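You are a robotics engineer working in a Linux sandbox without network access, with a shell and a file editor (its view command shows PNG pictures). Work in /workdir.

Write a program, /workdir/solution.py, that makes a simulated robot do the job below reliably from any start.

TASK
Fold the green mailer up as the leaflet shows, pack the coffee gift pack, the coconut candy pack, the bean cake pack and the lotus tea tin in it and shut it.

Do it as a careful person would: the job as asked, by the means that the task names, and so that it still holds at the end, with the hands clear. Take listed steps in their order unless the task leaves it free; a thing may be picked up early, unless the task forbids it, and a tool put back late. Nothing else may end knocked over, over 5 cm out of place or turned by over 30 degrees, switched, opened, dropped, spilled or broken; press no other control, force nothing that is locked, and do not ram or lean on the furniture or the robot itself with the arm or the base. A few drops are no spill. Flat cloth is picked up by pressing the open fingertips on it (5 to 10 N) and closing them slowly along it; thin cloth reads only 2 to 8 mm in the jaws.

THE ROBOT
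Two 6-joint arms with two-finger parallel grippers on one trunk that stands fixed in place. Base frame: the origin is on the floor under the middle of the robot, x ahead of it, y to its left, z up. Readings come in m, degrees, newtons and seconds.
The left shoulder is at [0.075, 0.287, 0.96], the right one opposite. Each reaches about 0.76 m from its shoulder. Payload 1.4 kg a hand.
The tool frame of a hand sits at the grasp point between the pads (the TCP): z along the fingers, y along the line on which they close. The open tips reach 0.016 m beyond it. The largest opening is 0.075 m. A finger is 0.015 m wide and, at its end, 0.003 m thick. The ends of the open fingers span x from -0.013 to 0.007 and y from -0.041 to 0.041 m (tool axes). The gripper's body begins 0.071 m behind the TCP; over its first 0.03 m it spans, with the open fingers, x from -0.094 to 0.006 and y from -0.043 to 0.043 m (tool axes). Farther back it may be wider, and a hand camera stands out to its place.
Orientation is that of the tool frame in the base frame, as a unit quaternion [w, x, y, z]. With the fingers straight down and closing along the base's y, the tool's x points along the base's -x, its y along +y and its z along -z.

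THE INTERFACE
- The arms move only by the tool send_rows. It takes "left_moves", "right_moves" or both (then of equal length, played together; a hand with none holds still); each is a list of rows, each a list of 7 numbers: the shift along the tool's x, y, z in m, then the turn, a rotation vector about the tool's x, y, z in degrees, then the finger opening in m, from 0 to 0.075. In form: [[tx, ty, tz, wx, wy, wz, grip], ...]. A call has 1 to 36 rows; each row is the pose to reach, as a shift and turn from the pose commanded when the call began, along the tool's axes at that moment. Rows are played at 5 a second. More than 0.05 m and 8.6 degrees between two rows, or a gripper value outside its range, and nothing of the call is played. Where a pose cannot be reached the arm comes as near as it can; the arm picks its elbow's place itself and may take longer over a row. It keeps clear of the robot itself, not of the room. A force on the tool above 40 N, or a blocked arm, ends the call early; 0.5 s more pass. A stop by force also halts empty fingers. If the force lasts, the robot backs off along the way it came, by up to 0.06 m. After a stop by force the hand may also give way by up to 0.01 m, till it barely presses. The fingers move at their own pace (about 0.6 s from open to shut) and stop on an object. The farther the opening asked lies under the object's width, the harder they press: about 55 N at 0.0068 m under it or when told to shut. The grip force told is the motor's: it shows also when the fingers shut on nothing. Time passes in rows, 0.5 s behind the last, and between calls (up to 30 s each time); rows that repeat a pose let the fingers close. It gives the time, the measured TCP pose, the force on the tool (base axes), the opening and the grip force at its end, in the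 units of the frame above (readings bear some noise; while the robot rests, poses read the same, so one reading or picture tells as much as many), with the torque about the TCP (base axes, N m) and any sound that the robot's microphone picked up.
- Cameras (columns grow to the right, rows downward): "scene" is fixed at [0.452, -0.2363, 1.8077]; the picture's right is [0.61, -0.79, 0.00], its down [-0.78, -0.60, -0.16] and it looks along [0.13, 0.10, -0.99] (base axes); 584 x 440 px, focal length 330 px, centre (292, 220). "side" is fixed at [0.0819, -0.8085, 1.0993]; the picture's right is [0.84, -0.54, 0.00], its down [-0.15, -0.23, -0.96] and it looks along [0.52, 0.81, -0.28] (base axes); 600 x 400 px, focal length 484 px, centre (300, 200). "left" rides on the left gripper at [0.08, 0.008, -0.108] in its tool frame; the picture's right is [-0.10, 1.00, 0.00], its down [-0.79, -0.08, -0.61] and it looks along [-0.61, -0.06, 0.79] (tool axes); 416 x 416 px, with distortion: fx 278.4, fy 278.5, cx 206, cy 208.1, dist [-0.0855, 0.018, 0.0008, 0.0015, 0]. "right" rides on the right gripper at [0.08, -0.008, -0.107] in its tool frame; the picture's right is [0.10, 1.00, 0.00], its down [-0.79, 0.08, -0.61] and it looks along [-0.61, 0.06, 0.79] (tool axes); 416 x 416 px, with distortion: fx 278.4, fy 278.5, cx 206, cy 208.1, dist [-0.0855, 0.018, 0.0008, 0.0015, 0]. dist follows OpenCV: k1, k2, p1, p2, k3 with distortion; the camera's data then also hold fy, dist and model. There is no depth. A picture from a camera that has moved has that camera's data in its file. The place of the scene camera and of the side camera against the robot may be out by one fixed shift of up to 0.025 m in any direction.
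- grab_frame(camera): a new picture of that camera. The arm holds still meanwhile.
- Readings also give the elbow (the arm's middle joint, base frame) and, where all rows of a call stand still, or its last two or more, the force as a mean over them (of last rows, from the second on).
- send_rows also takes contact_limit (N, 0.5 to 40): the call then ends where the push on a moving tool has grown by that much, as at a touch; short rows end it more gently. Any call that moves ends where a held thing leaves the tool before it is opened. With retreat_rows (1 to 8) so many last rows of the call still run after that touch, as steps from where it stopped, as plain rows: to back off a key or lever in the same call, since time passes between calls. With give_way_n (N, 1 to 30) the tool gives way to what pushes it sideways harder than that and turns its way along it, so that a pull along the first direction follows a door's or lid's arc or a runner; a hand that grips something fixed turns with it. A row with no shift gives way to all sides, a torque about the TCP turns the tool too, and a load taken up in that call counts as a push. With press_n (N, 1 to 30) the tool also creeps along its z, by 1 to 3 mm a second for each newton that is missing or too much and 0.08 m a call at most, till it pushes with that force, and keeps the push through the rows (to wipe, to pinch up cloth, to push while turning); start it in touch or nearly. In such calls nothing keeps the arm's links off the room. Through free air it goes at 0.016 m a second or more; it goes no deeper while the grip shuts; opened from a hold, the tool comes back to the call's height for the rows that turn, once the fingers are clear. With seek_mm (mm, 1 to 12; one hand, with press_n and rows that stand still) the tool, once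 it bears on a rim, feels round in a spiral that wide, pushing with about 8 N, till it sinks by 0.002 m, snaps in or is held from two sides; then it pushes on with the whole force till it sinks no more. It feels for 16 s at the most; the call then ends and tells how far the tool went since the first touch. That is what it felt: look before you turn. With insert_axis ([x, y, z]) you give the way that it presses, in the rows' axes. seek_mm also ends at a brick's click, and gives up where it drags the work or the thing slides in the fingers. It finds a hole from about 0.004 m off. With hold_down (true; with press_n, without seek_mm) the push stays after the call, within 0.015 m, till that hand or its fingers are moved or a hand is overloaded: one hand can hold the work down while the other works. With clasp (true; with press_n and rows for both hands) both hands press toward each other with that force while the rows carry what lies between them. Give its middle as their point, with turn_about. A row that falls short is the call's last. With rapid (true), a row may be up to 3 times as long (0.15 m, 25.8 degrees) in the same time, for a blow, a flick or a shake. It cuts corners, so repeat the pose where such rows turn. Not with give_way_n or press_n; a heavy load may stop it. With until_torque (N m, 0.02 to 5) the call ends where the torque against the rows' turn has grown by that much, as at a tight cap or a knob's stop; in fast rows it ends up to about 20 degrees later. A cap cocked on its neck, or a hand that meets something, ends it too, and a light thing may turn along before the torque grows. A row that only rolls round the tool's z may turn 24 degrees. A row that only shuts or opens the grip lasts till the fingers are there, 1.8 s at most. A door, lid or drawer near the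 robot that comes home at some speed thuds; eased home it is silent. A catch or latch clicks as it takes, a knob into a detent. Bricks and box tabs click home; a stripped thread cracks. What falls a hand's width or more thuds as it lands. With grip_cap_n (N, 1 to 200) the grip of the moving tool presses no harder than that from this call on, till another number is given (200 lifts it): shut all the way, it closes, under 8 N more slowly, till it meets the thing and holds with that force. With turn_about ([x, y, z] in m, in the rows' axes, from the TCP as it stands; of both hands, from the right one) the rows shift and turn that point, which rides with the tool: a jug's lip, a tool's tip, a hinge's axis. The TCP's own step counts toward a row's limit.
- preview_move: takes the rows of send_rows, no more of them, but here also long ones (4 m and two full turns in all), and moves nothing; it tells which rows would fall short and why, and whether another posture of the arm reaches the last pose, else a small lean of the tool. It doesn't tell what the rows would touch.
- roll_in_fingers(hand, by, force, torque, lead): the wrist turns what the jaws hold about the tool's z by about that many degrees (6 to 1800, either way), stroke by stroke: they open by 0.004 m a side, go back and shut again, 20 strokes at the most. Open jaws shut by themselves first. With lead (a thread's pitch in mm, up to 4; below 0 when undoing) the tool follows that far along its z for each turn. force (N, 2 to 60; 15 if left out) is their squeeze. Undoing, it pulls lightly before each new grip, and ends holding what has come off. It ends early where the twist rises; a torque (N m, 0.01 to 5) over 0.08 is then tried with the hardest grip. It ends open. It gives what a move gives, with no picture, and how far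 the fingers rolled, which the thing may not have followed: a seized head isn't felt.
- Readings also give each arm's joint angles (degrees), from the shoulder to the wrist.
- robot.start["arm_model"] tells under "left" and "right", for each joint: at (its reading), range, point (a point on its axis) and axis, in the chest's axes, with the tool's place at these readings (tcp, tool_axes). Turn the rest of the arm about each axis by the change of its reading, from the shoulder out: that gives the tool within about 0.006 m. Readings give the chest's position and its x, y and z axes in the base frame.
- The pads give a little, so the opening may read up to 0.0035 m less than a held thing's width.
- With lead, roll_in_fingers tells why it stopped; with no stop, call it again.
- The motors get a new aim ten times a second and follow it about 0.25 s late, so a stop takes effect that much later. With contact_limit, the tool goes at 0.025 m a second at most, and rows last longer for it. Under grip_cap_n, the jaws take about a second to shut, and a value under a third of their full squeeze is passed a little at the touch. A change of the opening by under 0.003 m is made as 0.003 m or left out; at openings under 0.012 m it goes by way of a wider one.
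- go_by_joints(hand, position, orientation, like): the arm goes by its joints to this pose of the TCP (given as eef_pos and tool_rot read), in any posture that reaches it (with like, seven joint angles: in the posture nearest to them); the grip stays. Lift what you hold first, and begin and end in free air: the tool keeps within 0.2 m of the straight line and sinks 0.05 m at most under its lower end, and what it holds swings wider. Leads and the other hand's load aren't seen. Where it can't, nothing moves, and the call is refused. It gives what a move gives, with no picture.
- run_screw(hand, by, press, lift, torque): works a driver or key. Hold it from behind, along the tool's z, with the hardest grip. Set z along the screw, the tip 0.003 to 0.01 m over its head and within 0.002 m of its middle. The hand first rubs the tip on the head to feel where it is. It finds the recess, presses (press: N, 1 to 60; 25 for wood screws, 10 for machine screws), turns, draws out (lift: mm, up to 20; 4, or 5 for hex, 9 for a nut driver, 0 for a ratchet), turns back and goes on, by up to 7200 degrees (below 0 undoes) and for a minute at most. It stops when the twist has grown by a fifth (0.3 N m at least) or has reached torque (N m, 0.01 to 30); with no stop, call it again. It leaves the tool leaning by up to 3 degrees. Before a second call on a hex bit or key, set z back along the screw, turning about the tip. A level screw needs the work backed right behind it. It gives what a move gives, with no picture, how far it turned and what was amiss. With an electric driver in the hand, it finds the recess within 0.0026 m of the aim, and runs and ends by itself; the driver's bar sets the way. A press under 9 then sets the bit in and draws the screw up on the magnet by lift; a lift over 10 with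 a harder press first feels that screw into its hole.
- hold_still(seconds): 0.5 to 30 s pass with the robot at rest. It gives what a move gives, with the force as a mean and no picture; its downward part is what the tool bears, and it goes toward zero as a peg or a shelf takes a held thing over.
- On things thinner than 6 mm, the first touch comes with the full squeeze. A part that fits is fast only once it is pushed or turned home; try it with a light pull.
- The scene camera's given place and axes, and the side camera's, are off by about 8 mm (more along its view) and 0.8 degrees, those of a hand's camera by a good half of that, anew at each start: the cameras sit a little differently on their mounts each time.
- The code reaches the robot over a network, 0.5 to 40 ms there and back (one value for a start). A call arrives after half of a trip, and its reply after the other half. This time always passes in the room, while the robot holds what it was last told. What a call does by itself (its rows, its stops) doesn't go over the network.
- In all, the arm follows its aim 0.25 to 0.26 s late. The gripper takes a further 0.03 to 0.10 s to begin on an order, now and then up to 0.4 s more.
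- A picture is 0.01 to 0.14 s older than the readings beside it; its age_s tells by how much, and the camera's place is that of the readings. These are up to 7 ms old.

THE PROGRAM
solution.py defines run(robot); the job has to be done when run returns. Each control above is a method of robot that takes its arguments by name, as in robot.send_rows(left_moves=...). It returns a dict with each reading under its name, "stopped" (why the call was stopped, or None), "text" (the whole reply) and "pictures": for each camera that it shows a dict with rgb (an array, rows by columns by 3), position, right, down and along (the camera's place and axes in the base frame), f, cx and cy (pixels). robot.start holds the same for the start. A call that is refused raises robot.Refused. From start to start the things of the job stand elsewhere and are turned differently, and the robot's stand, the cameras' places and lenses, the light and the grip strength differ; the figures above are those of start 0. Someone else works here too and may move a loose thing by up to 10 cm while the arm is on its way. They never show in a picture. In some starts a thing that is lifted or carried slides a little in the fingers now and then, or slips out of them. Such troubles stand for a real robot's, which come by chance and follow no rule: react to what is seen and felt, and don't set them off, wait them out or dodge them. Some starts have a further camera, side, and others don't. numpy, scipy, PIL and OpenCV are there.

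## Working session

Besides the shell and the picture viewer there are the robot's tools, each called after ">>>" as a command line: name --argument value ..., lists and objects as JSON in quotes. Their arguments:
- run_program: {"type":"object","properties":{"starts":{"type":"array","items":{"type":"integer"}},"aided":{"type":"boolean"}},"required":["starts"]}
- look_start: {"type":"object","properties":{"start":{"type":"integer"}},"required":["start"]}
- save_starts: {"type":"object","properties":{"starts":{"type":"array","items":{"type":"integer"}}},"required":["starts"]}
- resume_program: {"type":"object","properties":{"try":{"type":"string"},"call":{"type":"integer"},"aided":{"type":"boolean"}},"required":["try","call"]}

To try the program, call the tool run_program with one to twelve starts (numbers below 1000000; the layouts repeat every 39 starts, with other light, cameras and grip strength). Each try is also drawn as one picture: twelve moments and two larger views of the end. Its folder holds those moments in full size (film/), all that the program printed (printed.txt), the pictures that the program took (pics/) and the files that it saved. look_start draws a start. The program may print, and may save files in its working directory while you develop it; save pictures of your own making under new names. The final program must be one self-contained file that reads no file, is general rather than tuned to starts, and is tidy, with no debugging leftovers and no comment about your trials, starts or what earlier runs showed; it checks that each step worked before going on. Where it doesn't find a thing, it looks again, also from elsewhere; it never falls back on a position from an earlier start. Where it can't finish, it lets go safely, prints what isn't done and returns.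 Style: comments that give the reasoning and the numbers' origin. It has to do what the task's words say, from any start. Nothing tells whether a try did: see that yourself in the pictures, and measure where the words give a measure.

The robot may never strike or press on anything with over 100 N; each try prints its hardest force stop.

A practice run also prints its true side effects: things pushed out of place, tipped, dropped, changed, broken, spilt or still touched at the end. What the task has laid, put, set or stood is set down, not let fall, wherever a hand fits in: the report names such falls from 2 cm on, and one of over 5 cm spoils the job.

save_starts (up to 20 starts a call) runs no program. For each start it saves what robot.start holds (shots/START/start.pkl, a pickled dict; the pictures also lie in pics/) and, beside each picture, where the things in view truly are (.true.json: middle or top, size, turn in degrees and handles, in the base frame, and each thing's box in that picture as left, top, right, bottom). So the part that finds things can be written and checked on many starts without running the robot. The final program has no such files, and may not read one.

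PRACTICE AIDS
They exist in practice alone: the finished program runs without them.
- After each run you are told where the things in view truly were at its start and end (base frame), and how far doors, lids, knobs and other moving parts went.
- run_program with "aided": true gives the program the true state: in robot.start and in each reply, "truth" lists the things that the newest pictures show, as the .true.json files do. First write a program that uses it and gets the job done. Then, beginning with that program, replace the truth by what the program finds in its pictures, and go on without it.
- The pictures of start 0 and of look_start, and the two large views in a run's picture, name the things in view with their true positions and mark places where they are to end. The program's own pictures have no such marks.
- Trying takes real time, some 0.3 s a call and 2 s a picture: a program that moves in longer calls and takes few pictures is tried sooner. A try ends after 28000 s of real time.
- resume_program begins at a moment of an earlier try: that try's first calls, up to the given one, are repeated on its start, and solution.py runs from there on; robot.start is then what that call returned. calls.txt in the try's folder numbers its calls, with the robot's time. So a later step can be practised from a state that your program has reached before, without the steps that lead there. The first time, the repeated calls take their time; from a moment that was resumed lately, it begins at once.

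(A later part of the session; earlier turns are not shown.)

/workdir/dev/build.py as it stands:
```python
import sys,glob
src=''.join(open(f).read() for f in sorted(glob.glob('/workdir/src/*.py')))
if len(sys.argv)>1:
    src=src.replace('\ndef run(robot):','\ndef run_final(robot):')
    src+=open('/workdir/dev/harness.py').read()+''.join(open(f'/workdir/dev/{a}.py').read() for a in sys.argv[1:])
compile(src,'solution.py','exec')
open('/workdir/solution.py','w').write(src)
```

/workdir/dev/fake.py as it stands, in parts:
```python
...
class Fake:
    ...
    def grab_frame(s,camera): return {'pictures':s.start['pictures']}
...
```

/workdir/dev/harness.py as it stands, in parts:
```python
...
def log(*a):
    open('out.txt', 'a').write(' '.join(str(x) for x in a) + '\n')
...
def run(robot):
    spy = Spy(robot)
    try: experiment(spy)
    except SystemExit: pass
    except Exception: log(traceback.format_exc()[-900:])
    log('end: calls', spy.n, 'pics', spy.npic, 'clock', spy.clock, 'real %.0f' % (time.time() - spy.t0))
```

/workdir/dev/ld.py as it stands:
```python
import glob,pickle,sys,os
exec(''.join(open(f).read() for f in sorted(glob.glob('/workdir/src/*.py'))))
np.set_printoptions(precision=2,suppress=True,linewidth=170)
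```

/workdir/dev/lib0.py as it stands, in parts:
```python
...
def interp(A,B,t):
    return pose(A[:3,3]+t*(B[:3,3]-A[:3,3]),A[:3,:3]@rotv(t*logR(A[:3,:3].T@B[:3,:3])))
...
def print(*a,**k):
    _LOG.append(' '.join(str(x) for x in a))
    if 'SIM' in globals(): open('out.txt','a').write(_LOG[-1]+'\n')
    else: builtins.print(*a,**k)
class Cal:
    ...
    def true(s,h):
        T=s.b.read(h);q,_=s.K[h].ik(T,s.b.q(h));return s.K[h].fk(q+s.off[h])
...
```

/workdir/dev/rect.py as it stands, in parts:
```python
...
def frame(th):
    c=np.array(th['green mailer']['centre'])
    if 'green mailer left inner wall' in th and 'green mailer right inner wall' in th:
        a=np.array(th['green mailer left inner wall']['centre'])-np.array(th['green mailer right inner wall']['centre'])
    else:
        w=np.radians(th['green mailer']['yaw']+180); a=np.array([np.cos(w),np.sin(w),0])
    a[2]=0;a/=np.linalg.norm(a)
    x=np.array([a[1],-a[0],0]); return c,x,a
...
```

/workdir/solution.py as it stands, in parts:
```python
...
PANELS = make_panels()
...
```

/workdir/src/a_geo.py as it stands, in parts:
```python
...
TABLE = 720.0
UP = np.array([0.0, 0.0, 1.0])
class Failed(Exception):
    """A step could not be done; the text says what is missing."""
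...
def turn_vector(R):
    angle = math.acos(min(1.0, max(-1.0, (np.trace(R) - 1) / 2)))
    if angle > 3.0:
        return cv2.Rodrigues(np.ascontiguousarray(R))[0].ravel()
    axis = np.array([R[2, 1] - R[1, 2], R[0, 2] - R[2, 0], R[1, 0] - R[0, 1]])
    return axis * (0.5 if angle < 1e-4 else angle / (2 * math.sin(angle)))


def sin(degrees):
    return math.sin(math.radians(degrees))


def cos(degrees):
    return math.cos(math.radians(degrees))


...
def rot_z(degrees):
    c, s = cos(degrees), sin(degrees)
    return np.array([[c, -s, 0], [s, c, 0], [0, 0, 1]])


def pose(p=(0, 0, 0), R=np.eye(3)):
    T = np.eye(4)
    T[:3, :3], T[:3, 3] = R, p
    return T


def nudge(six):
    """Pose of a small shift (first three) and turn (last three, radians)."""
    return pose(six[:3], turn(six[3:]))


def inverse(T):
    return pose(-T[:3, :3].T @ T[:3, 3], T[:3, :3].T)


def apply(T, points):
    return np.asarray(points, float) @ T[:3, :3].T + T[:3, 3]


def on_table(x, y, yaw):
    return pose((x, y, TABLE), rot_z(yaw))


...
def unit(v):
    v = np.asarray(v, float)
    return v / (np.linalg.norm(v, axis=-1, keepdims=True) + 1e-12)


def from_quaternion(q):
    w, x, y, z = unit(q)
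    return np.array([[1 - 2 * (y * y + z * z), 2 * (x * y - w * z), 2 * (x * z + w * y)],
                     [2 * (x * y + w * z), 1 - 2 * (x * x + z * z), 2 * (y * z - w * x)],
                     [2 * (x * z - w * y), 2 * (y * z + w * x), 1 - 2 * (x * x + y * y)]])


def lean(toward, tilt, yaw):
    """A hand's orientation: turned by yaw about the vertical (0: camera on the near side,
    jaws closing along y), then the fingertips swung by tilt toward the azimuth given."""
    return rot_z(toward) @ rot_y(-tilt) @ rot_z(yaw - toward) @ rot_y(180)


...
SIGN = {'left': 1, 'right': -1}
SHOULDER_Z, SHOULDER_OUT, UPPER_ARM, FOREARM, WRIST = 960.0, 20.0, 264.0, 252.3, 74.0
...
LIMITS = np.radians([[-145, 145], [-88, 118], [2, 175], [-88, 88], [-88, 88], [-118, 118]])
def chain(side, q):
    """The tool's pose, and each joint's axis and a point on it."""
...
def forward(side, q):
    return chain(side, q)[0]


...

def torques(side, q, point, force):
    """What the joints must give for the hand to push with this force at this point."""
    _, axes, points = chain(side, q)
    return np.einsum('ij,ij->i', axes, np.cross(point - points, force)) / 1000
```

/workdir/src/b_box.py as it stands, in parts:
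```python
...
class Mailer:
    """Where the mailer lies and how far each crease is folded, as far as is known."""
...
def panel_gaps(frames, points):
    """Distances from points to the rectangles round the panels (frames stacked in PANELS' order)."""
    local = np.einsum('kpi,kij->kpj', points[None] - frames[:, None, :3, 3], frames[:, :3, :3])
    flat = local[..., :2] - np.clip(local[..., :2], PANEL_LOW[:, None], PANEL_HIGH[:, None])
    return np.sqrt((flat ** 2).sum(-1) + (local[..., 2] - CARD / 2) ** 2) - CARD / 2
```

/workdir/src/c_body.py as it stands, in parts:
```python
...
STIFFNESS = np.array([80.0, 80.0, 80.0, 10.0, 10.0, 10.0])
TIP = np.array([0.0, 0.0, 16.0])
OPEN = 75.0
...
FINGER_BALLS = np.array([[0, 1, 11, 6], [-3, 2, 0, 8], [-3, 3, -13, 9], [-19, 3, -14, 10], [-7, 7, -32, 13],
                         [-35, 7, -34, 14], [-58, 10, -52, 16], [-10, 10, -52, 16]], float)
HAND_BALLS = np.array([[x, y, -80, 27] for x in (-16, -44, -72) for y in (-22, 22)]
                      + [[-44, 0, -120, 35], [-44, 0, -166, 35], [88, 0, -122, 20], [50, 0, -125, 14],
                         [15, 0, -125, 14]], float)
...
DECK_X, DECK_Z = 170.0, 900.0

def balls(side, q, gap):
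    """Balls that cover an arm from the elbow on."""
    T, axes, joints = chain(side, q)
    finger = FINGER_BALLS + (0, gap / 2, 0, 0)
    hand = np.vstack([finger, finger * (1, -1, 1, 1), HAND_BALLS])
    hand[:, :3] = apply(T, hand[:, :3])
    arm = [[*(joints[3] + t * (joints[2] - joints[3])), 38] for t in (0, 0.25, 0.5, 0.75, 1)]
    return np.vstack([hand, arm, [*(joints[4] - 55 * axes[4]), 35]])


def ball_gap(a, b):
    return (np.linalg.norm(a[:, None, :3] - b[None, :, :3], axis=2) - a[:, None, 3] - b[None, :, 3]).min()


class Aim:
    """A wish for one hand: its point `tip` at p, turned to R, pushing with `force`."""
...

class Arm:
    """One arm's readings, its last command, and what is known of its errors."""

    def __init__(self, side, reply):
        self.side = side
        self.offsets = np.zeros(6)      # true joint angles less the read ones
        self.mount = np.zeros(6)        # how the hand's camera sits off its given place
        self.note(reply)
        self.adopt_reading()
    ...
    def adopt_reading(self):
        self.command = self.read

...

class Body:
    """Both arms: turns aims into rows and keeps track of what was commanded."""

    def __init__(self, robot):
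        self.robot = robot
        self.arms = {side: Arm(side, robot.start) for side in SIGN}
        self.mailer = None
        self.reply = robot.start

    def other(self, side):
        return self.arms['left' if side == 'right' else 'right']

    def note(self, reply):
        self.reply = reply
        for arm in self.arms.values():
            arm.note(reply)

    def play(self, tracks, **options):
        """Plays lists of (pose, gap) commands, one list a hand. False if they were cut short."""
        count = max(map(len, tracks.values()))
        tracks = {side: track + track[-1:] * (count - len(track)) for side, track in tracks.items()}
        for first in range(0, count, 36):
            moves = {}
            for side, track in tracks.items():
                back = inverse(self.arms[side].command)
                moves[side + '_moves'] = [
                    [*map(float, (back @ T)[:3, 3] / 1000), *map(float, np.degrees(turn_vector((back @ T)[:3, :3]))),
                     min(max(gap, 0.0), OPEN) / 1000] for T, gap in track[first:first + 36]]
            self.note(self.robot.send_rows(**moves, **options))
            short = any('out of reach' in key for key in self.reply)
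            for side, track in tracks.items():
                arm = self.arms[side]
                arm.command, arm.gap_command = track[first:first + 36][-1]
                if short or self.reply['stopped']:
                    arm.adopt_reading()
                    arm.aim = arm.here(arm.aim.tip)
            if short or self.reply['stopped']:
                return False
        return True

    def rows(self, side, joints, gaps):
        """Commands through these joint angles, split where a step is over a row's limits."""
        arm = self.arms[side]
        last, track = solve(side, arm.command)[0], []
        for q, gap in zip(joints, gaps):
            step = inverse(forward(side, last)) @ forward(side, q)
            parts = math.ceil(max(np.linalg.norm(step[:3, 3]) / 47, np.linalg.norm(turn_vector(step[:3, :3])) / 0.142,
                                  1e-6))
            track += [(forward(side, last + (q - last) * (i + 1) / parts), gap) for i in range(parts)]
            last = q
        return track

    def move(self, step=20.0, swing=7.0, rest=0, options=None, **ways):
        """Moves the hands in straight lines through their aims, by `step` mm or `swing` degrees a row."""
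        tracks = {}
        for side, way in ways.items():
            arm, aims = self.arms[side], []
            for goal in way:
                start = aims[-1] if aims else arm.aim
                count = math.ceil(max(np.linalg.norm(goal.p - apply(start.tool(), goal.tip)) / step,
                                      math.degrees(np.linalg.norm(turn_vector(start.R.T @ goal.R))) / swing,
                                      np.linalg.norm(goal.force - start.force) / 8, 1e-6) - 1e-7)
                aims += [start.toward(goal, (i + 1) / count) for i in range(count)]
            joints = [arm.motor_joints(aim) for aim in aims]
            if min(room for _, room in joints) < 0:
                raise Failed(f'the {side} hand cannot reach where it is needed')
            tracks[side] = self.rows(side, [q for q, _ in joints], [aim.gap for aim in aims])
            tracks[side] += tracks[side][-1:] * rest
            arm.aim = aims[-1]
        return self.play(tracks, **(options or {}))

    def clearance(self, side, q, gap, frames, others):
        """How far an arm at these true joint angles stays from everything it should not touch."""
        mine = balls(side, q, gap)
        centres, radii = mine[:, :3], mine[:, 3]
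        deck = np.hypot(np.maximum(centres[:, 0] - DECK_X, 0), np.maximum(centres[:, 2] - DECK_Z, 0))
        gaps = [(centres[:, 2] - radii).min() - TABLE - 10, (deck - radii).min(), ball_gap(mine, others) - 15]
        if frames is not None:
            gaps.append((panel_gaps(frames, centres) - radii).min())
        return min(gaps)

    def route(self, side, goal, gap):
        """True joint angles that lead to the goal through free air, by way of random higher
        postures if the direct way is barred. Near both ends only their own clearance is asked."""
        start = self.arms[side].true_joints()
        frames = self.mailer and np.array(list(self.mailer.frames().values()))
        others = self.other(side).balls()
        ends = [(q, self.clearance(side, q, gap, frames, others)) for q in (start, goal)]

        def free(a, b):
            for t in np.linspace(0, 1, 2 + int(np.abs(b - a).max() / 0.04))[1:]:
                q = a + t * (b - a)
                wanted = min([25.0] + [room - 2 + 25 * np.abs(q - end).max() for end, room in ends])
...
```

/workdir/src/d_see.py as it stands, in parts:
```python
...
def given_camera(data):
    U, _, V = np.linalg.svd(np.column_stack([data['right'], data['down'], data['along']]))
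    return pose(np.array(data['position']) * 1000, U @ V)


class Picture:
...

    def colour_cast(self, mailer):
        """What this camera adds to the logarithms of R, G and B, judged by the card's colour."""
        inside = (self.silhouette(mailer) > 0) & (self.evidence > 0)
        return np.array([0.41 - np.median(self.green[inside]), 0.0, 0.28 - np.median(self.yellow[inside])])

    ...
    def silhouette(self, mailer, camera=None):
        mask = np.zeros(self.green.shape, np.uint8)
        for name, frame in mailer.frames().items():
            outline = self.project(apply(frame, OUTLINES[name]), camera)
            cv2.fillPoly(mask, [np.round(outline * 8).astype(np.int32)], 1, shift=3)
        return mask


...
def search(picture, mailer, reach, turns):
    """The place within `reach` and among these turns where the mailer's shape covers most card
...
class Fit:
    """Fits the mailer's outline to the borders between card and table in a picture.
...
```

```bash
cd /workdir; python3 - <<'E'
s=open('src/a_geo.py').read()
s=s[:s.index('def torques(')]+'''def torques(side, q, point, force):
    """The joints' torques in N m from the arm's weight, and those that push with this force."""
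    T, axes, joints = chain(side, q)
    weight = np.zeros(6)
    for mass, centre, carriers in ((1.2, (joints[1] + joints[2]) / 2, 2), (1.0, (joints[2] + joints[3]) / 2, 3),
                                   (0.45, joints[4], 4), (1.1, apply(T, (-41, 0, -111)), 5)):
        arms = centre - joints[:carriers]
        weight[:carriers] -= 9.81 * mass * (axes[:carriers, 0] * arms[:, 1] - axes[:carriers, 1] * arms[:, 0])
    return weight / 1000, (axes * np.cross(apply(T, point) - joints, force)).sum(1) / 1000

'''
open('src/a_geo.py','w').write(s)
s=open('src/c_body.py').read()
s=s.replace('''TIP = np.array''','''# Each joint rests this far short of its command (friction; for the first also play in the gear).
LAG = np.radians([0.25, 0.38, 0.27, 0.24, 0.25, 0.22])
PLAY = np.radians([0.13, 0, 0, 0, 0, 0])
# How far the links give under load unseen by the motors, per N m; fitted to hand-camera pictures.
FLEX = np.radians([0.0, 0.05, 0.08, 0.4, 1.0, 0.0])
# The same fit puts the shoulders this far off their nominal place (mm, then radians).
USUAL_SEAT = np.array([3.0, 1.0, -3.0, 0.0, -0.0213, 0.0])
TIP = np.array''',1)
a=s.index('def balls(');b=s.index('def ball_gap')
s=s[:a]+s[b:]
a=s.index('class Arm:');b=s.index('class Body:')
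s=s[:a]+'''def seat_pose(seat):
    return pose(SHOULDER_Z * UP) @ nudge(seat) @ pose(-SHOULDER_Z * UP)


class Arm:
    """One arm's readings, its last command, and what is known of its errors."""

    def __init__(self, side, reply):
        self.side = side
        self.seat = seat_pose(USUAL_SEAT)
        self.offsets = np.zeros(6)      # true joint angles less the read ones
        self.mount = np.eye(4)          # how the hand's camera sits off its given place
        self.heading = np.zeros(6)      # the way each joint last turned, -1 to 1
        self.note(reply)
        self.gap_command = min(OPEN, self.gap)
        self.aim = Aim((0, 0, 0), np.eye(3), 0)
        self.lose_track()

    def note(self, reply):
        self.read = pose(np.array(reply[self.side + '_eef_pos']) * 1000,
                         from_quaternion(reply[self.side + '_tool_rot']))
        self.q_read = solve(self.side, self.read)[0]
        self.gap = reply[self.side + '_finger_gap'] * 1000

    def lose_track(self):
        """After a call was cut short, the robot's command is only known to be near the reading."""
        self.command, self.q_motor, self.exact = self.read, self.q_read, False
        self.aim = self.here(self.aim.tip)

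    def loaded_joints(self):
        """The read joint angles with the links' give added, but not yet the offsets."""
        weight = torques(self.side, self.q_read, TIP, np.zeros(3))[0]
        return self.q_read + FLEX * (weight - STIFFNESS * (self.q_motor - self.q_read)) - PLAY * self.heading

    def joints(self):
        return self.loaded_joints() + self.offsets

    def tool(self):
        return self.seat @ forward(self.side, self.joints())

    def here(self, tip=TIP):
        T = self.tool()
        return Aim(apply(T, tip), T[:3, :3], self.gap_command, tip=tip)

    def solve(self, aim):
        """True joint angles for an aim, the motors' angles that bring it about, and the room left."""
        q, room = solve(self.side, inverse(self.seat) @ aim.tool())
        weight, push = torques(self.side, q, aim.tip, aim.force)
        motor = q - self.offsets - FLEX * (weight - push) + push / STIFFNESS
        return q, motor, min(room + 3, solve(self.side, forward(self.side, motor))[1])

    def balls(self, q=None, gap=None):
        """Balls that cover the arm from the elbow on."""
        T, axes, joints = chain(self.side, self.joints() if q is None else q)
        finger = FINGER_BALLS + (0, (self.gap if gap is None else gap) / 2, 0, 0)
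        hand = np.vstack([finger, finger * (1, -1, 1, 1), HAND_BALLS])
        hand[:, :3] = apply(T, hand[:, :3])
        forearm = [[*(joints[3] + t * (joints[2] - joints[3])), 38] for t in (0, 0.25, 0.5, 0.75, 1)]
        balls = np.vstack([hand, forearm, [*(joints[4] - 55 * axes[4]), 35]])
        balls[:, :3] = apply(self.seat, balls[:, :3])
        return balls

    def track(self, motors, gaps):
        """Rows through these motor angles: split to a row's limits, and ahead by the joints' lag."""
        rows = []
        for motor, gap in zip(motors, gaps):
            start = self.q_motor
            step = inverse(forward(self.side, start)) @ forward(self.side, motor)
            parts = math.ceil(max(np.linalg.norm(step[:3, 3]) / 42, np.linalg.norm(turn_vector(step[:3, :3])) / 0.125,
                                  1e-6))
            self.heading = np.clip(self.heading + (motor - start) / 0.003, -1, 1)
            rows += [(forward(self.side, start + (motor - start) * (i + 1) / parts + LAG * self.heading), gap)
                     for i in range(parts)]
            self.q_motor = motor
        return rows


'''+s[b:]
s=s.replace('''                if short or self.reply['stopped']:
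                    arm.adopt_reading()
                    arm.aim = arm.here(arm.aim.tip)
''','''                if short or self.reply['stopped']:
                    arm.lose_track()
''')
a=s.index('    def rows(self');b=s.index('    def move(')
s=s[:a]+s[b:]
a=s.index('    def move(')
s=s[:a]+'''    def move(self, step=20.0, swing=7.0, rest=0, options=None, **ways):
        """Moves the hands in straight lines through their aims, by `step` mm or `swing` degrees a row."""
        plans = {}
        for side, way in ways.items():
            arm, aims = self.arms[side], []
            for goal in way:
                start = aims[-1] if aims else arm.aim
                count = math.ceil(max(np.linalg.norm(goal.p - apply(start.tool(), goal.tip)) / step,
                                      math.degrees(np.linalg.norm(turn_vector(start.R.T @ goal.R))) / swing,
                                      np.linalg.norm(goal.force - start.force) / 8, 1e-6) - 1e-7)
                aims += [start.toward(goal, (i + 1) / count) for i in range(count)]
            _, motors, rooms = zip(*map(arm.solve, aims))
            if min(rooms) < 0:
                raise Failed(f'the {side} hand cannot reach where it is needed')
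            plans[side] = motors, aims
        return self.follow(plans, rest, options or {})

    def follow(self, plans, rest, options):
        tracks = {}
        for side, (motors, aims) in plans.items():
            rows = self.arms[side].track(motors, [aim.gap for aim in aims])
            tracks[side] = rows + rows[-1:] * rest
            self.arms[side].aim = aims[-1]
        return self.play(tracks, **options)

    def clearance(self, side, q, gap, frames, others):
        """How far an arm at these true joint angles stays from everything it should not touch."""
        mine = self.arms[side].balls(q, gap)
        centres, radii = mine[:, :3], mine[:, 3]
        deck = np.hypot(np.maximum(centres[:, 0] - DECK_X, 0), np.maximum(centres[:, 2] - DECK_Z, 0))
        gaps = [(centres[:, 2] - radii).min() - TABLE - 10, (deck - radii).min(), ball_gap(mine, others) - 15]
        if frames is not None:
            gaps.append((panel_gaps(frames, centres) - radii).min())
        return min(gaps)

    def route(self, side, goal, gap):
        """True joint angles that lead to the goal through free air, by way of random higher
        postures if the direct way is barred. Near both ends only their own clearance is asked."""
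        start = self.arms[side].joints()
        frames = self.mailer and np.array(list(self.mailer.frames().values()))
        others = self.other(side).balls()
        ends = [(q, self.clearance(side, q, gap, frames, others)) for q in (start, goal)]

        def free(a, b):
            for t in np.linspace(0, 1, 2 + int(np.abs(b - a).max() / 0.04))[1:]:
                q = a + t * (b - a)
                wanted = min([25.0] + [room - 2 + 25 * np.abs(q - end).max() for end, room in ends])
                if self.clearance(side, q, gap, frames, others) < wanted:
                    return False
            return True

        if free(start, goal):
            return []
        random = np.random.default_rng(0)
        for attempt in range(400):
            spread = 0.1 + attempt / 400
            stops = []
            for t in ((0.5,), (0.1, 0.9))[attempt % 2]:
                lift = random.uniform(0, spread)
                q = start + (t + random.normal(0, 0.15)) * (goal - start) + random.normal(0, spread / 3, 6)
                stops.append(np.clip(q + lift * np.array([0, -1, 0, 1, 0, 0]), LIMITS[:, 0] + 0.1, LIMITS[:, 1] - 0.1))
            if all(free(a, b) for a, b in zip([start] + stops, stops + [goal])):
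                return stops
        raise Failed(f'the {side} hand finds no free way')

    def travel(self, rest=0, **goals):
        """Takes hands through free air to their aims, by the joints."""
        plans = {}
        for side, aim in goals.items():
            arm = self.arms[side]
            q, motor, room = arm.solve(aim)
            if room < 0:
                raise Failed(f'the {side} hand cannot reach where it is needed')
            stops = [arm.q_motor] + [stop + motor - q for stop in self.route(side, q, aim.gap)] + [motor]
            motors = [a + t * (b - a) for a, b in zip(stops, stops[1:])
                      for t in np.linspace(0, 1, 2 + int(np.abs(b - a).max() / 0.35))[1:]]
            plans[side] = motors, [aim] * len(motors)
        if not self.follow(plans, rest, {}):
            return False
        for side in goals:
            arm = self.arms[side]
            if not arm.exact:   # rows are relative; only this call takes a pose as it is
                self.note(self.robot.go_by_joints(hand=side, position=list(map(float, arm.command[:3, 3] / 1000)),
                                                  orientation=to_quaternion(arm.command[:3, :3])))
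                arm.exact = True
        return True

'''
s=s.replace('''        self.reply = robot.start

''','''        self.reply = robot.start
        self.scene_mount = np.eye(4)
        self.casts = dict.fromkeys(('scene', 'left', 'right'), (0.0, 0.0, 0.0))

    def look(self, camera):
        data = self.robot.grab_frame(camera=camera)['pictures'][camera]
        if camera == 'scene':
            return Picture(data, given_camera(data) @ self.scene_mount, self.casts[camera])
        arm = self.arms[camera]
        return Picture(data, arm.tool() @ inverse(arm.read) @ given_camera(data) @ arm.mount, self.casts[camera])

''',1)
open('src/c_body.py','w').write(s)
s=open('src/a_geo.py').read()
s=s.replace('''def lean(''','''def to_quaternion(R):
    vector = turn_vector(R)
    half = np.linalg.norm(vector) / 2
    return [math.cos(half), *map(float, math.sin(half) * unit(vector))]


def lean(''',1)
open('src/a_geo.py','w').write(s)
E
cat > src/e_cal.py <<'E'

# ---------------------------------------------------------------- calibration on the flat blank

def parking(side):
    """Out of the scene camera's way, and still over the work table."""
    s = SIGN[side]
    return Aim((250, s * 470, 950), lean(s * 45, 10, s * 35), OPEN)


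def park(body, *sides):
    for _ in range(3):
        if body.travel(**{side: parking(side) for side in sides or SIGN}):
            return
    raise Failed('the hands cannot get clear of the work')


def agrees(fit, least):
    return fit.matched >= least and fit.denied <= 0.15 * fit.matched


def find_blank(body):
    """The flat blank as the scene camera shows it, searched for over the whole work area."""
    for _ in range(3):
        picture = body.look('scene')
        guess = search(picture, Mailer(on_table(380, -40, 0)), 240, range(-88, 89, 4))
        fit = Fit(picture, guess, camera=(12, 0.8), place=(30, 6))
        if agrees(fit, 150):
            return picture, fit
    raise Failed('the flat mailer is not to be seen')


# Views for the left hand (mirrored for the right): lean toward, tilt, yaw, the fingertips' height,
# and the spot on the blank to look at. They turn every joint both ways.
VIEWS = [(-30, 15, -30, 190, 40, 20), (-40, 45, -40, 120, 80, 0), (-100, 45, -100, 110, 20, -30),
         (-110, 35, -10, 90, 0, -40), (-30, 15, 60, 100, 20, 20), (30, 35, 50, 110, 60, 60),
         (10, 45, -20, 80, 90, 30), (20, 25, -90, 100, 30, 0), (-60, 15, -130, 100, 0, 0),
         (-70, 10, -50, 70, -20, 50), (-60, 50, 20, 110, 60, -20), (0, 20, 0, 130, -20, 0)]


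def sight_blank(body, side):
    """Pictures of the blank from many postures; for each, where the camera truly was."""
    s, arm, blank, sightings = SIGN[side], body.arms[side], body.mailer, []
    for toward, tilt, yaw, height, x, y in VIEWS:
        R = lean(s * toward, tilt, s * yaw)
        # The upper half of the picture is free of the fingers; this is the ray through its middle.
        eye, ray = R @ (80, 0, -124), R @ (-0.33, 0, 1.0)
        spot = apply(blank.place, (x, s * y, 0))
        aim = Aim(spot + ray * (height + eye[2]) / ray[2] - eye, R, 0)
        q, _, room = arm.solve(aim)
        if room < 3 or body.clearance(side, q, 0, None, body.other(side).balls()) < 35:
            continue
        if not body.travel(rest=1, **{side: aim}):
            continue
        picture = body.look(side)
        if not sightings and (picture.evidence > 0).mean() > 0.1:
            body.casts[side] = body.casts[side] + picture.colour_cast()
        given = inverse(arm.tool()) @ picture.camera @ inverse(arm.mount)
        picture.camera = blank.place @ inverse(search(picture, blank, 70, range(-10, 11, 2)).place) @ picture.camera
        for pixels in (14, 5):
            fit = Fit(picture, blank, camera=(30, 6), pixels=pixels)
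            picture.camera = fit.camera
        if agrees(fit, 70):
            sightings.append((arm.loaded_joints(), given, inverse(blank.place) @ fit.camera, fit.covariance[:6, :6]))
    return sightings


def fit_arms(place, sightings):
    """Each arm's joint offsets, camera mount and seat, and the blank's place, that explain the
    sightings. The spreads are those met in practice."""
    spread = np.concatenate([np.radians([1.2, 0.6, 0.7, 2.5, 1, 2.5]), [3, 3, 5], np.radians([0.35] * 3),
                             [4, 2.5, 1.5], np.radians([0.2, 0.3, 0.05])])
    spread = np.concatenate([spread, spread, [40, 40, 3]])
    scatter = np.diag([0.5] * 3 + [0.002] * 3) ** 2
    weights = {side: [np.linalg.inv(np.linalg.cholesky(one[3] + scatter)) for one in sightings[side]] for side in SIGN}

    def unpack(x):
        x = x * spread
        arms = {side: (v[:6], nudge(v[6:12]), seat_pose(USUAL_SEAT + v[12:])) for side, v in zip(SIGN, (x[:18], x[18:36]))}
        return arms, place @ pose((x[36], x[37], 0), rot_z(x[38]))

    def misfits(x):
        arms, blank = unpack(x)
        out = []
        for side, (offsets, mount, seat) in arms.items():
            for (q, given, seen, _), weight in zip(sightings[side], weights[side]):
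                error = inverse(blank @ seen) @ seat @ forward(side, q + offsets) @ given @ mount
                error = weight @ np.concatenate([error[:3, 3], turn_vector(error[:3, :3])])
                out.append(error / (1 + error @ error / 25) ** 0.25)
        return np.concatenate(out + [x])

    result = least_squares(misfits, np.zeros(39), method='lm', xtol=1e-4, ftol=1e-4)
    return (*unpack(result.x), 2 * result.cost / sum(map(len, sightings.values())))


def calibrate(body):
    """The readings are some degrees off. The blank's outline is known, so pictures of it tell
    where the hands truly are; the scene camera is then fitted to the same blank."""
    park(body)
    picture, before = find_blank(body)
    body.casts['scene'] = picture.colour_cast()
    for _ in range(3):
        body.mailer = Mailer(before.mailer.place)
        sightings = {}
        for side in SIGN:
            sightings[side] = sight_blank(body, side)
            park(body, side)
        picture, after = find_blank(body)
        # It is no yardstick if someone moved it meanwhile.
        still = np.abs(apply(after.mailer.place, (200, 0, 0)) - apply(before.mailer.place, (200, 0, 0))).max() < 3
        before = after
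        if still and min(map(len, sightings.values())) >= 5:
            break
    else:
        raise Failed('the hand cameras get no good view of the mailer')
    arms, place, misfit = fit_arms(body.mailer.place, sightings)
    log('calibrated', {k: len(v) for k, v in sightings.items()}, round(misfit, 1))
    for side, arm in body.arms.items():
        arm.offsets, arm.mount, arm.seat = arms[side]
        arm.aim = arm.here()
    body.mailer = Mailer(place)
    given = picture.camera
    picture.camera = place @ inverse(after.mailer.place) @ after.camera
    body.scene_mount = inverse(given) @ Fit(picture, body.mailer, camera=(8, 0.5), pixels=4).camera

E
python3 - <<'E'
s=open('/workdir/src/d_see.py').read()
s=s.replace('''    def colour_cast(self, mailer):''','''    def colour_cast(self):''').replace('''        inside = (self.silhouette(mailer) > 0) & (self.evidence > 0)
''','''        inside = cv2.erode((self.evidence > 0).astype(np.uint8), np.ones((15, 15))) > 0
''')
open('/workdir/src/d_see.py','w').write(s)
E
cat > dev/c5.py <<'E'
exec(open('/workdir/dev/ld.py').read())
import json
# reach of the views over all layouts
cnt=np.zeros(len(VIEWS));tot=[]
for i in range(39):
    st=pickle.load(open(f'shots/{i}/start.pkl','rb'));t=[t for f in glob.glob(f'shots/{i}/pics/*.true.json') for t in json.load(open(f))['things'] if t['name']=='green mailer'][0]
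    B=on_table(t['centre'][0]*1e3,t['centre'][1]*1e3,t['yaw']+90)
    class R: start=st
    b=Body(R)
    for side,s in SIGN.items():
        o=b.other(side);ob=o.balls(o.solve(parking(o.side))[0]);n=0
        for k,(toward, tilt, yaw, height, x, y) in enumerate(VIEWS):
            R_=lean(s*toward,tilt,s*yaw);eye,ray=R_@(80,0,-124),R_@(-0.33,0,1.0);spot=apply(B,(x,s*y,0))
            aim=Aim(spot+ray*(height+eye[2])/ray[2]-eye,R_,0);q,_,room=b.arms[side].solve(aim)
            ok=room>3 and b.clearance(side,q,0,None,ob)>35;cnt[k]+=ok;n+=ok
        tot.append(n)
print(cnt/78,sorted(tot))
# accuracy with few pictures
OUT=pickle.load(open('dev/cal8.pkl','rb'));import time
for N in(5,7,9):
  E=[]
  for d,(B,out) in OUT.items():
    S={h:[] for h in SIGN}
    for h,C,cov,read,M,cmd,q0,mt,dn in out:
        if mt<90 or dn>0.15*mt: continue
        q=solve(h,read)[0];S[h].append((q+FLEX*torques(h,q,TIP,np.zeros(3))[0]-PLAY*np.tanh((q-q0)/0.03),M,C,cov))
    t=time.time();A,P,m=fit_arms(B,S);t=time.time()-t;a,p,m2=fit_arms(B,{h:v[:N] for h,v in S.items()})
    for h in SIGN:
        for q,M,C,_ in S[h][N:]:
            E.append(apply(inverse(p)@a[h][2]@forward(h,q+a[h][0]),TIP)-apply(C@inverse(M@A[h][1]),TIP))
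  print(N,np.sqrt(np.mean(np.square(E),0)),np.abs(E).max(0),m,m2,t)
E
python3 dev/c5.py
```

```text
[0.96 0.49 0.97 0.83 0.97 0.65 0.55 0.73 0.83 0.85 0.49 0.45] [np.int64(3), np.int64(3), np.int64(4), np.int64(4), np.int64(4), np.int64(4), np.int64(4), np.int64(4), np.int64(5), np.int64(5), np.int64(5), np.int64(5), np.int64(6), np.int64(6), np.int64(6), np.int64(6), np.int64(6), np.int64(7), np.int64(7), np.int64(7), np.int64(7), np.int64(7), np.int64(7), np.int64(7), np.int64(7), np.int64(7), np.int64(7), np.int64(8), np.int64(8), np.int64(8), np.int64(8), np.int64(8), np.int64(8), np.int64(8), np.int64(8), np.int64(8), np.int64(8), np.int64(8), np.int64(9), np.int64(9), np.int64(9), np.int64(9), np.int64(9), np.int64(10), np.int64(10), np.int64(10), np.int64(10), np.int64(10), np.int64(11), np.int64(11), np.int64(11), np.int64(11), np.int64(11), np.int64(11), np.int64(11), np.int64(11), np.int64(12), np.int64(12), np.int64(12), np.int64(12), np.int64(12), np.int64(12), np.int64(12), np.int64(12), np.int64(12), np.int64(12), np.int64(12), np.int64(12), np.int64(12), np.int64(12), np.int64(12), np.int64(12), np.int64(12), np.int64(12), np.int64(12), np.int64(12), np.int64(12), np.int64(12)]
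5 [0.9  1.07 1.4 ] [3.44 4.84 4.02] 3.602222129693922 2.9701604248997624 0.7824444770812988
7 [0.74 0.99 1.16] [2.28 2.65 3.57] 3.602222129693922 3.1852680306420535 0.7606229782104492
9 [0.7  0.95 1.  ] [1.97 2.88 3.24] 3.602222129693922 3.0749819560594873 0.8179223537445068
```

```bash
cd /workdir
python3 - <<'E'
s=open('/workdir/src/e_cal.py').read()
old=s[s.index("        spot = apply(blank.place"):s.index("        picture = body.look(side)")]
new='''        for nearer in (0, 40, 80, 120, -40):
            spot = apply(blank.place, (x, s * y, 0)) + nearer * np.array([-0.6, 0.8 * s, 0])
            aim = Aim(spot + ray * (height + eye[2]) / ray[2] - eye, R, 0)
            q, _, room = arm.solve(aim)
            if room > 3 and body.clearance(side, q, 0, None, body.other(side).balls()) > 35:
                break
        else:
            continue
        if len(sightings) == 9 or not body.travel(rest=1, **{side: aim}):
            continue
'''
s=s.replace(old,new)
open('/workdir/src/e_cal.py','w').write(s)
E
cat > src/f_fold.py <<'E'

# ---------------------------------------------------------------- folding

class Half:
    """Steps are written for the mailer's left half, worked by the left hand while the right one
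    holds; this mirrors them for the other half."""

    def __init__(self, body, side):
        self.body, self.side, self.s = body, side, SIGN[side]
        self.worker, self.holder = body.arms[side], body.other(side)

    def aim(self, p, attitude, gap=0.0, force=(0, 0, 0), finger=0):
        """An aim in the mailer's frame. `finger` 1 or -1 picks the pad on that side of the tool's y."""
        place, mirror = self.body.mailer.place, np.array([1, self.s, 1])
        toward, tilt, yaw = attitude
        return Aim(apply(place, mirror * p), place[:3, :3] @ lean(self.s * toward, tilt, self.s * yaw), gap,
                   place[:3, :3] @ (mirror * force), TIP + (0, self.s * finger * gap / 2, 0))

    def reached(self, arm):
        """Where the point that an arm last aimed with now is, in the mailer's frame."""
        return apply(inverse(self.body.mailer.place), arm.here(arm.aim.tip).p) * (1, self.s, 1)

    def move(self, work=None, hold=None, **how):
        ways = {arm.side: way for arm, way in ((self.worker, work), (self.holder, hold)) if way}
        return self.body.move(**ways, **how)

    def travel(self, work=None, hold=None):
        for arm, aim in ((self.holder, hold), (self.worker, work)):
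            if aim and not self.body.travel(**{arm.side: aim}):
                return False
        return True

E
cat > dev/des.py <<'E'
exec(open('/workdir/dev/ld.py').read())
import itertools
np.set_printoptions(precision=0,suppress=True,linewidth=170)
ST=pickle.load(open('/workdir/shots/6/start.pkl','rb'))
class R0: start=ST
def mkbody(y=0,x=400,folds=None,yaw=0):
    b=Body(R0);b.mailer=Mailer(on_table(x,y,yaw),folds);return b
def _finger():
    P=[]
    Z=[16,8,-12,-52,-57];X0=[-6,-13,-32,-75,-75];YI=[0,0,1,3.5,3.5];YO=[2.5,3.5,6,24,24]
    for z in np.arange(16,-57.1,-3):
        f=lambda v:np.interp(-z,-np.array(Z),v)
        for x in np.linspace(f(X0),6.5,2+int((6-f(X0))/6)):
            P+=[(x,f(YI),z),(x,f(YO),z)]
    return np.array(P)
FING=_finger()
BODY=np.array([(x,y,z) for x in np.linspace(-94,6,11) for y in np.linspace(-43,43,9) for z in(-57,-72,-87,-101) if x in(-94,6) or abs(y)==43 or z in(-57,-101)])
def cloud(b,side,aim):
    """points (n,4) with radius, and the distance of each from the fingertip"""
    arm=b.arms[side];q,_,room=arm.solve(aim);T=aim.tool();f=FING+(0,aim.gap/2,0)
    L=np.vstack([f,f*(1,-1,1),BODY]);B=arm.balls(q,aim.gap)
    return np.vstack([np.c_[apply(T,L),np.zeros(len(L))],B[22:]]),np.r_[np.linalg.norm(L-aim.tip,axis=1),np.full(len(B)-22,150)],room,B
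def polyd(P,poly):
    a=np.array(poly,float);e=np.roll(a,-1,0)-a;r=P[:,None]-a
    t=np.clip((r*e).sum(-1)/(e*e).sum(-1),0,1);d=np.linalg.norm(r-t[...,None]*e,axis=-1).min(1)
    c=e[:,0]*r[...,1]-e[:,1]*r[...,0];return np.where((c>=0).all(1)|(c<=0).all(1),0,d)
def gaps(b,side,aim,folds=None,touch=(),near=22):
    """clearances by name; panels in touch (and the table) ignore the finger's last bit"""
    P,far,room,B=cloud(b,side,aim);m=Mailer(b.mailer.place,{**b.mailer.folds,**(folds or {})});out={'room':room}
    for n,F in m.frames().items():
        k=far>(near if any(t in n for t in touch) else -1)
        L=apply(inverse(F),P[k,:3]);d=np.hypot(polyd(L[:,:2],PANELS[n][3]),L[:,2]-1.3)-1.3-P[k,3];out[n]=d.min()
    k=far>near;out['table']=(P[k,2]-P[k,3]).min()-TABLE
    out['deck']=(np.hypot(np.maximum(P[:,0]-DECK_X,0),np.maximum(P[:,2]-DECK_Z,0))-P[:,3]).min()
    return out,B
def worst(g,n=4): return ' '.join('%s %.0f'%(k.replace('left ','L').replace('right ','R').replace(' ',''),v) for k,v in sorted(g.items(),key=lambda kv:kv[1])[:n])
def draw(items,name='v/m.png',sc=1.3):
    """items: list of (body, folds, {side:aim}); three views each"""
    rows=[]
    for b,folds,aims in items:
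        m=Mailer(b.mailer.place,{**b.mailer.folds,**(folds or {})});I=inverse(b.mailer.place);row=[]
        for f in(lambda p:np.c_[280-p[:,1],300-p[:,0]],lambda p:np.c_[280-p[:,1],400-p[:,2]],lambda p:np.c_[260+p[:,0],400-p[:,2]]):
            im=np.full((int(460*sc*.8),int(560*sc*.8),3),255,np.uint8);g=lambda p:(f(apply(I,p))*sc*.8).round().astype(np.int32)
            for (s,a),col in zip(aims.items(),((0,0,220),(220,0,0))):
                P=cloud(b,s,a)[0]
                for u,r in zip(g(P[:,:3]),P[:,3]): cv2.circle(im,tuple(map(int,u)),int(r*sc*.8),col,1)
            for n,F in m.frames().items(): cv2.polylines(im,[g(apply(F,OUTLINES[n]))],True,(0,140,0),1)
            row.append(im)
        rows.append(np.hstack(row))
    cv2.imwrite(name,np.vstack(rows))
def att(d,yaw):
    """attitude from forward and inward lean components (degrees) for the left hand"""
    v=np.array([math.tan(math.radians(d[0])),-math.tan(math.radians(d[1]))]);return (math.degrees(math.atan2(v[1],v[0])),math.degrees(math.atan(np.linalg.norm(v))),yaw)
E
cat > dev/d1.py <<'E'
exec(open('/workdir/dev/des.py').read())
# back wall: which attitudes reach?
for y in(-100,-40,0,60):
    b=mkbody(y);H=Half(b,'left');print('box y',y)
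    for a in[(-30,25,0),(-25,35,0),(-20,45,0)]:
        print('  wing lift',a,worst(gaps(b,'left',H.aim((180,146,0),a,60,finger=1),touch=['wing'])[0]))
    for a in[(25,35,20),(30,45,20),(30,55,20)]:
        print('  hold lid',a,worst(gaps(b,'right',H.aim((180,-30,3),a,0),touch=['lid'])[0]))
    for a in[(-90,55,0),(-70,55,0),(-60,57,20),(-45,60,30)]:
        print('  scoop',a,worst(gaps(b,'left',H.aim((165,80,2),a,0),touch=['lid','wing'],near=70)[0]))
E
python3 dev/d1.py
```

```text
box y -100
  wing lift (-30, 25, 0) lid 8 Lwing 9 table 10 room 12
  wing lift (-25, 35, 0) lid 9 Lwing 10 table 11 tuck 45
  wing lift (-20, 45, 0) lid 8 Lwing 9 table 9 Louter 24
  hold lid (25, 35, 20) lid 14 table 16 tuck 37 floor 43
  hold lid (30, 45, 20) lid 10 table 13 floor 17 Router 17
  hold lid (30, 55, 20) floor -11 Router -10 table -9 back 6
  scoop (-90, 55, 0) room -11 table 9 Lwing 16 tuck 34
  scoop (-70, 55, 0) table 9 Lwing 22 Linner 34 Ltop 34
  scoop (-60, 57, 20) table 5 Lwing 21 Lbackear 25 back 31
  scoop (-45, 60, 30) table 1 Lbackear 6 Lwing 21 back 21
box y -40
  wing lift (-30, 25, 0) lid 8 Lwing 9 table 10 room 32
  wing lift (-25, 35, 0) lid 9 Lwing 10 table 11 tuck 45
  wing lift (-20, 45, 0) lid 8 Lwing 9 table 9 Louter 24
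  hold lid (25, 35, 20) lid 14 table 16 tuck 37 floor 43
  hold lid (30, 45, 20) lid 10 table 13 floor 17 Router 17
  hold lid (30, 55, 20) floor -11 Router -10 table -9 back 6
  scoop (-90, 55, 0) room -5 table 9 Lwing 16 tuck 34
  scoop (-70, 55, 0) table 9 Lwing 22 Linner 34 Ltop 34
  scoop (-60, 57, 20) table 5 Lwing 21 Lbackear 25 back 31
  scoop (-45, 60, 30) table 1 Lbackear 6 Lwing 21 back 21
box y 0
  wing lift (-30, 25, 0) lid 8 Lwing 9 table 10 room 42
  wing lift (-25, 35, 0) lid 9 Lwing 10 table 11 tuck 45
  wing lift (-20, 45, 0) lid 8 Lwing 9 table 9 Louter 24
  hold lid (25, 35, 20) lid 14 table 16 tuck 37 floor 43
  hold lid (30, 45, 20) lid 10 table 13 floor 17 Router 17
  hold lid (30, 55, 20) floor -11 Router -10 table -9 back 6
  scoop (-90, 55, 0) room -5 table 9 Lwing 16 tuck 34
  scoop (-70, 55, 0) table 9 Lwing 22 Linner 34 Ltop 34
  scoop (-60, 57, 20) table 5 Lwing 21 Lbackear 25 back 31
  scoop (-45, 60, 30) table 1 Lbackear 6 Lwing 21 back 21
box y 60
  wing lift (-30, 25, 0) lid 8 Lwing 9 table 10 tuck 42
  wing lift (-25, 35, 0) lid 9 Lwing 10 table 11 tuck 45
  wing lift (-20, 45, 0) lid 8 Lwing 9 table 9 Louter 24
  hold lid (25, 35, 20) lid 14 table 16 room 24 tuck 37
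  hold lid (30, 45, 20) lid 10 table 13 floor 17 Router 17
  hold lid (30, 55, 20) floor -11 Router -10 table -9 back 6
  scoop (-90, 55, 0) room -11 table 9 Lwing 16 tuck 34
  scoop (-70, 55, 0) table 9 Lwing 22 Linner 34 Ltop 34
  scoop (-60, 57, 20) table 5 Lwing 21 Lbackear 25 back 31
  scoop (-45, 60, 30) table 1 Lbackear 6 Lwing 21 back 21
```

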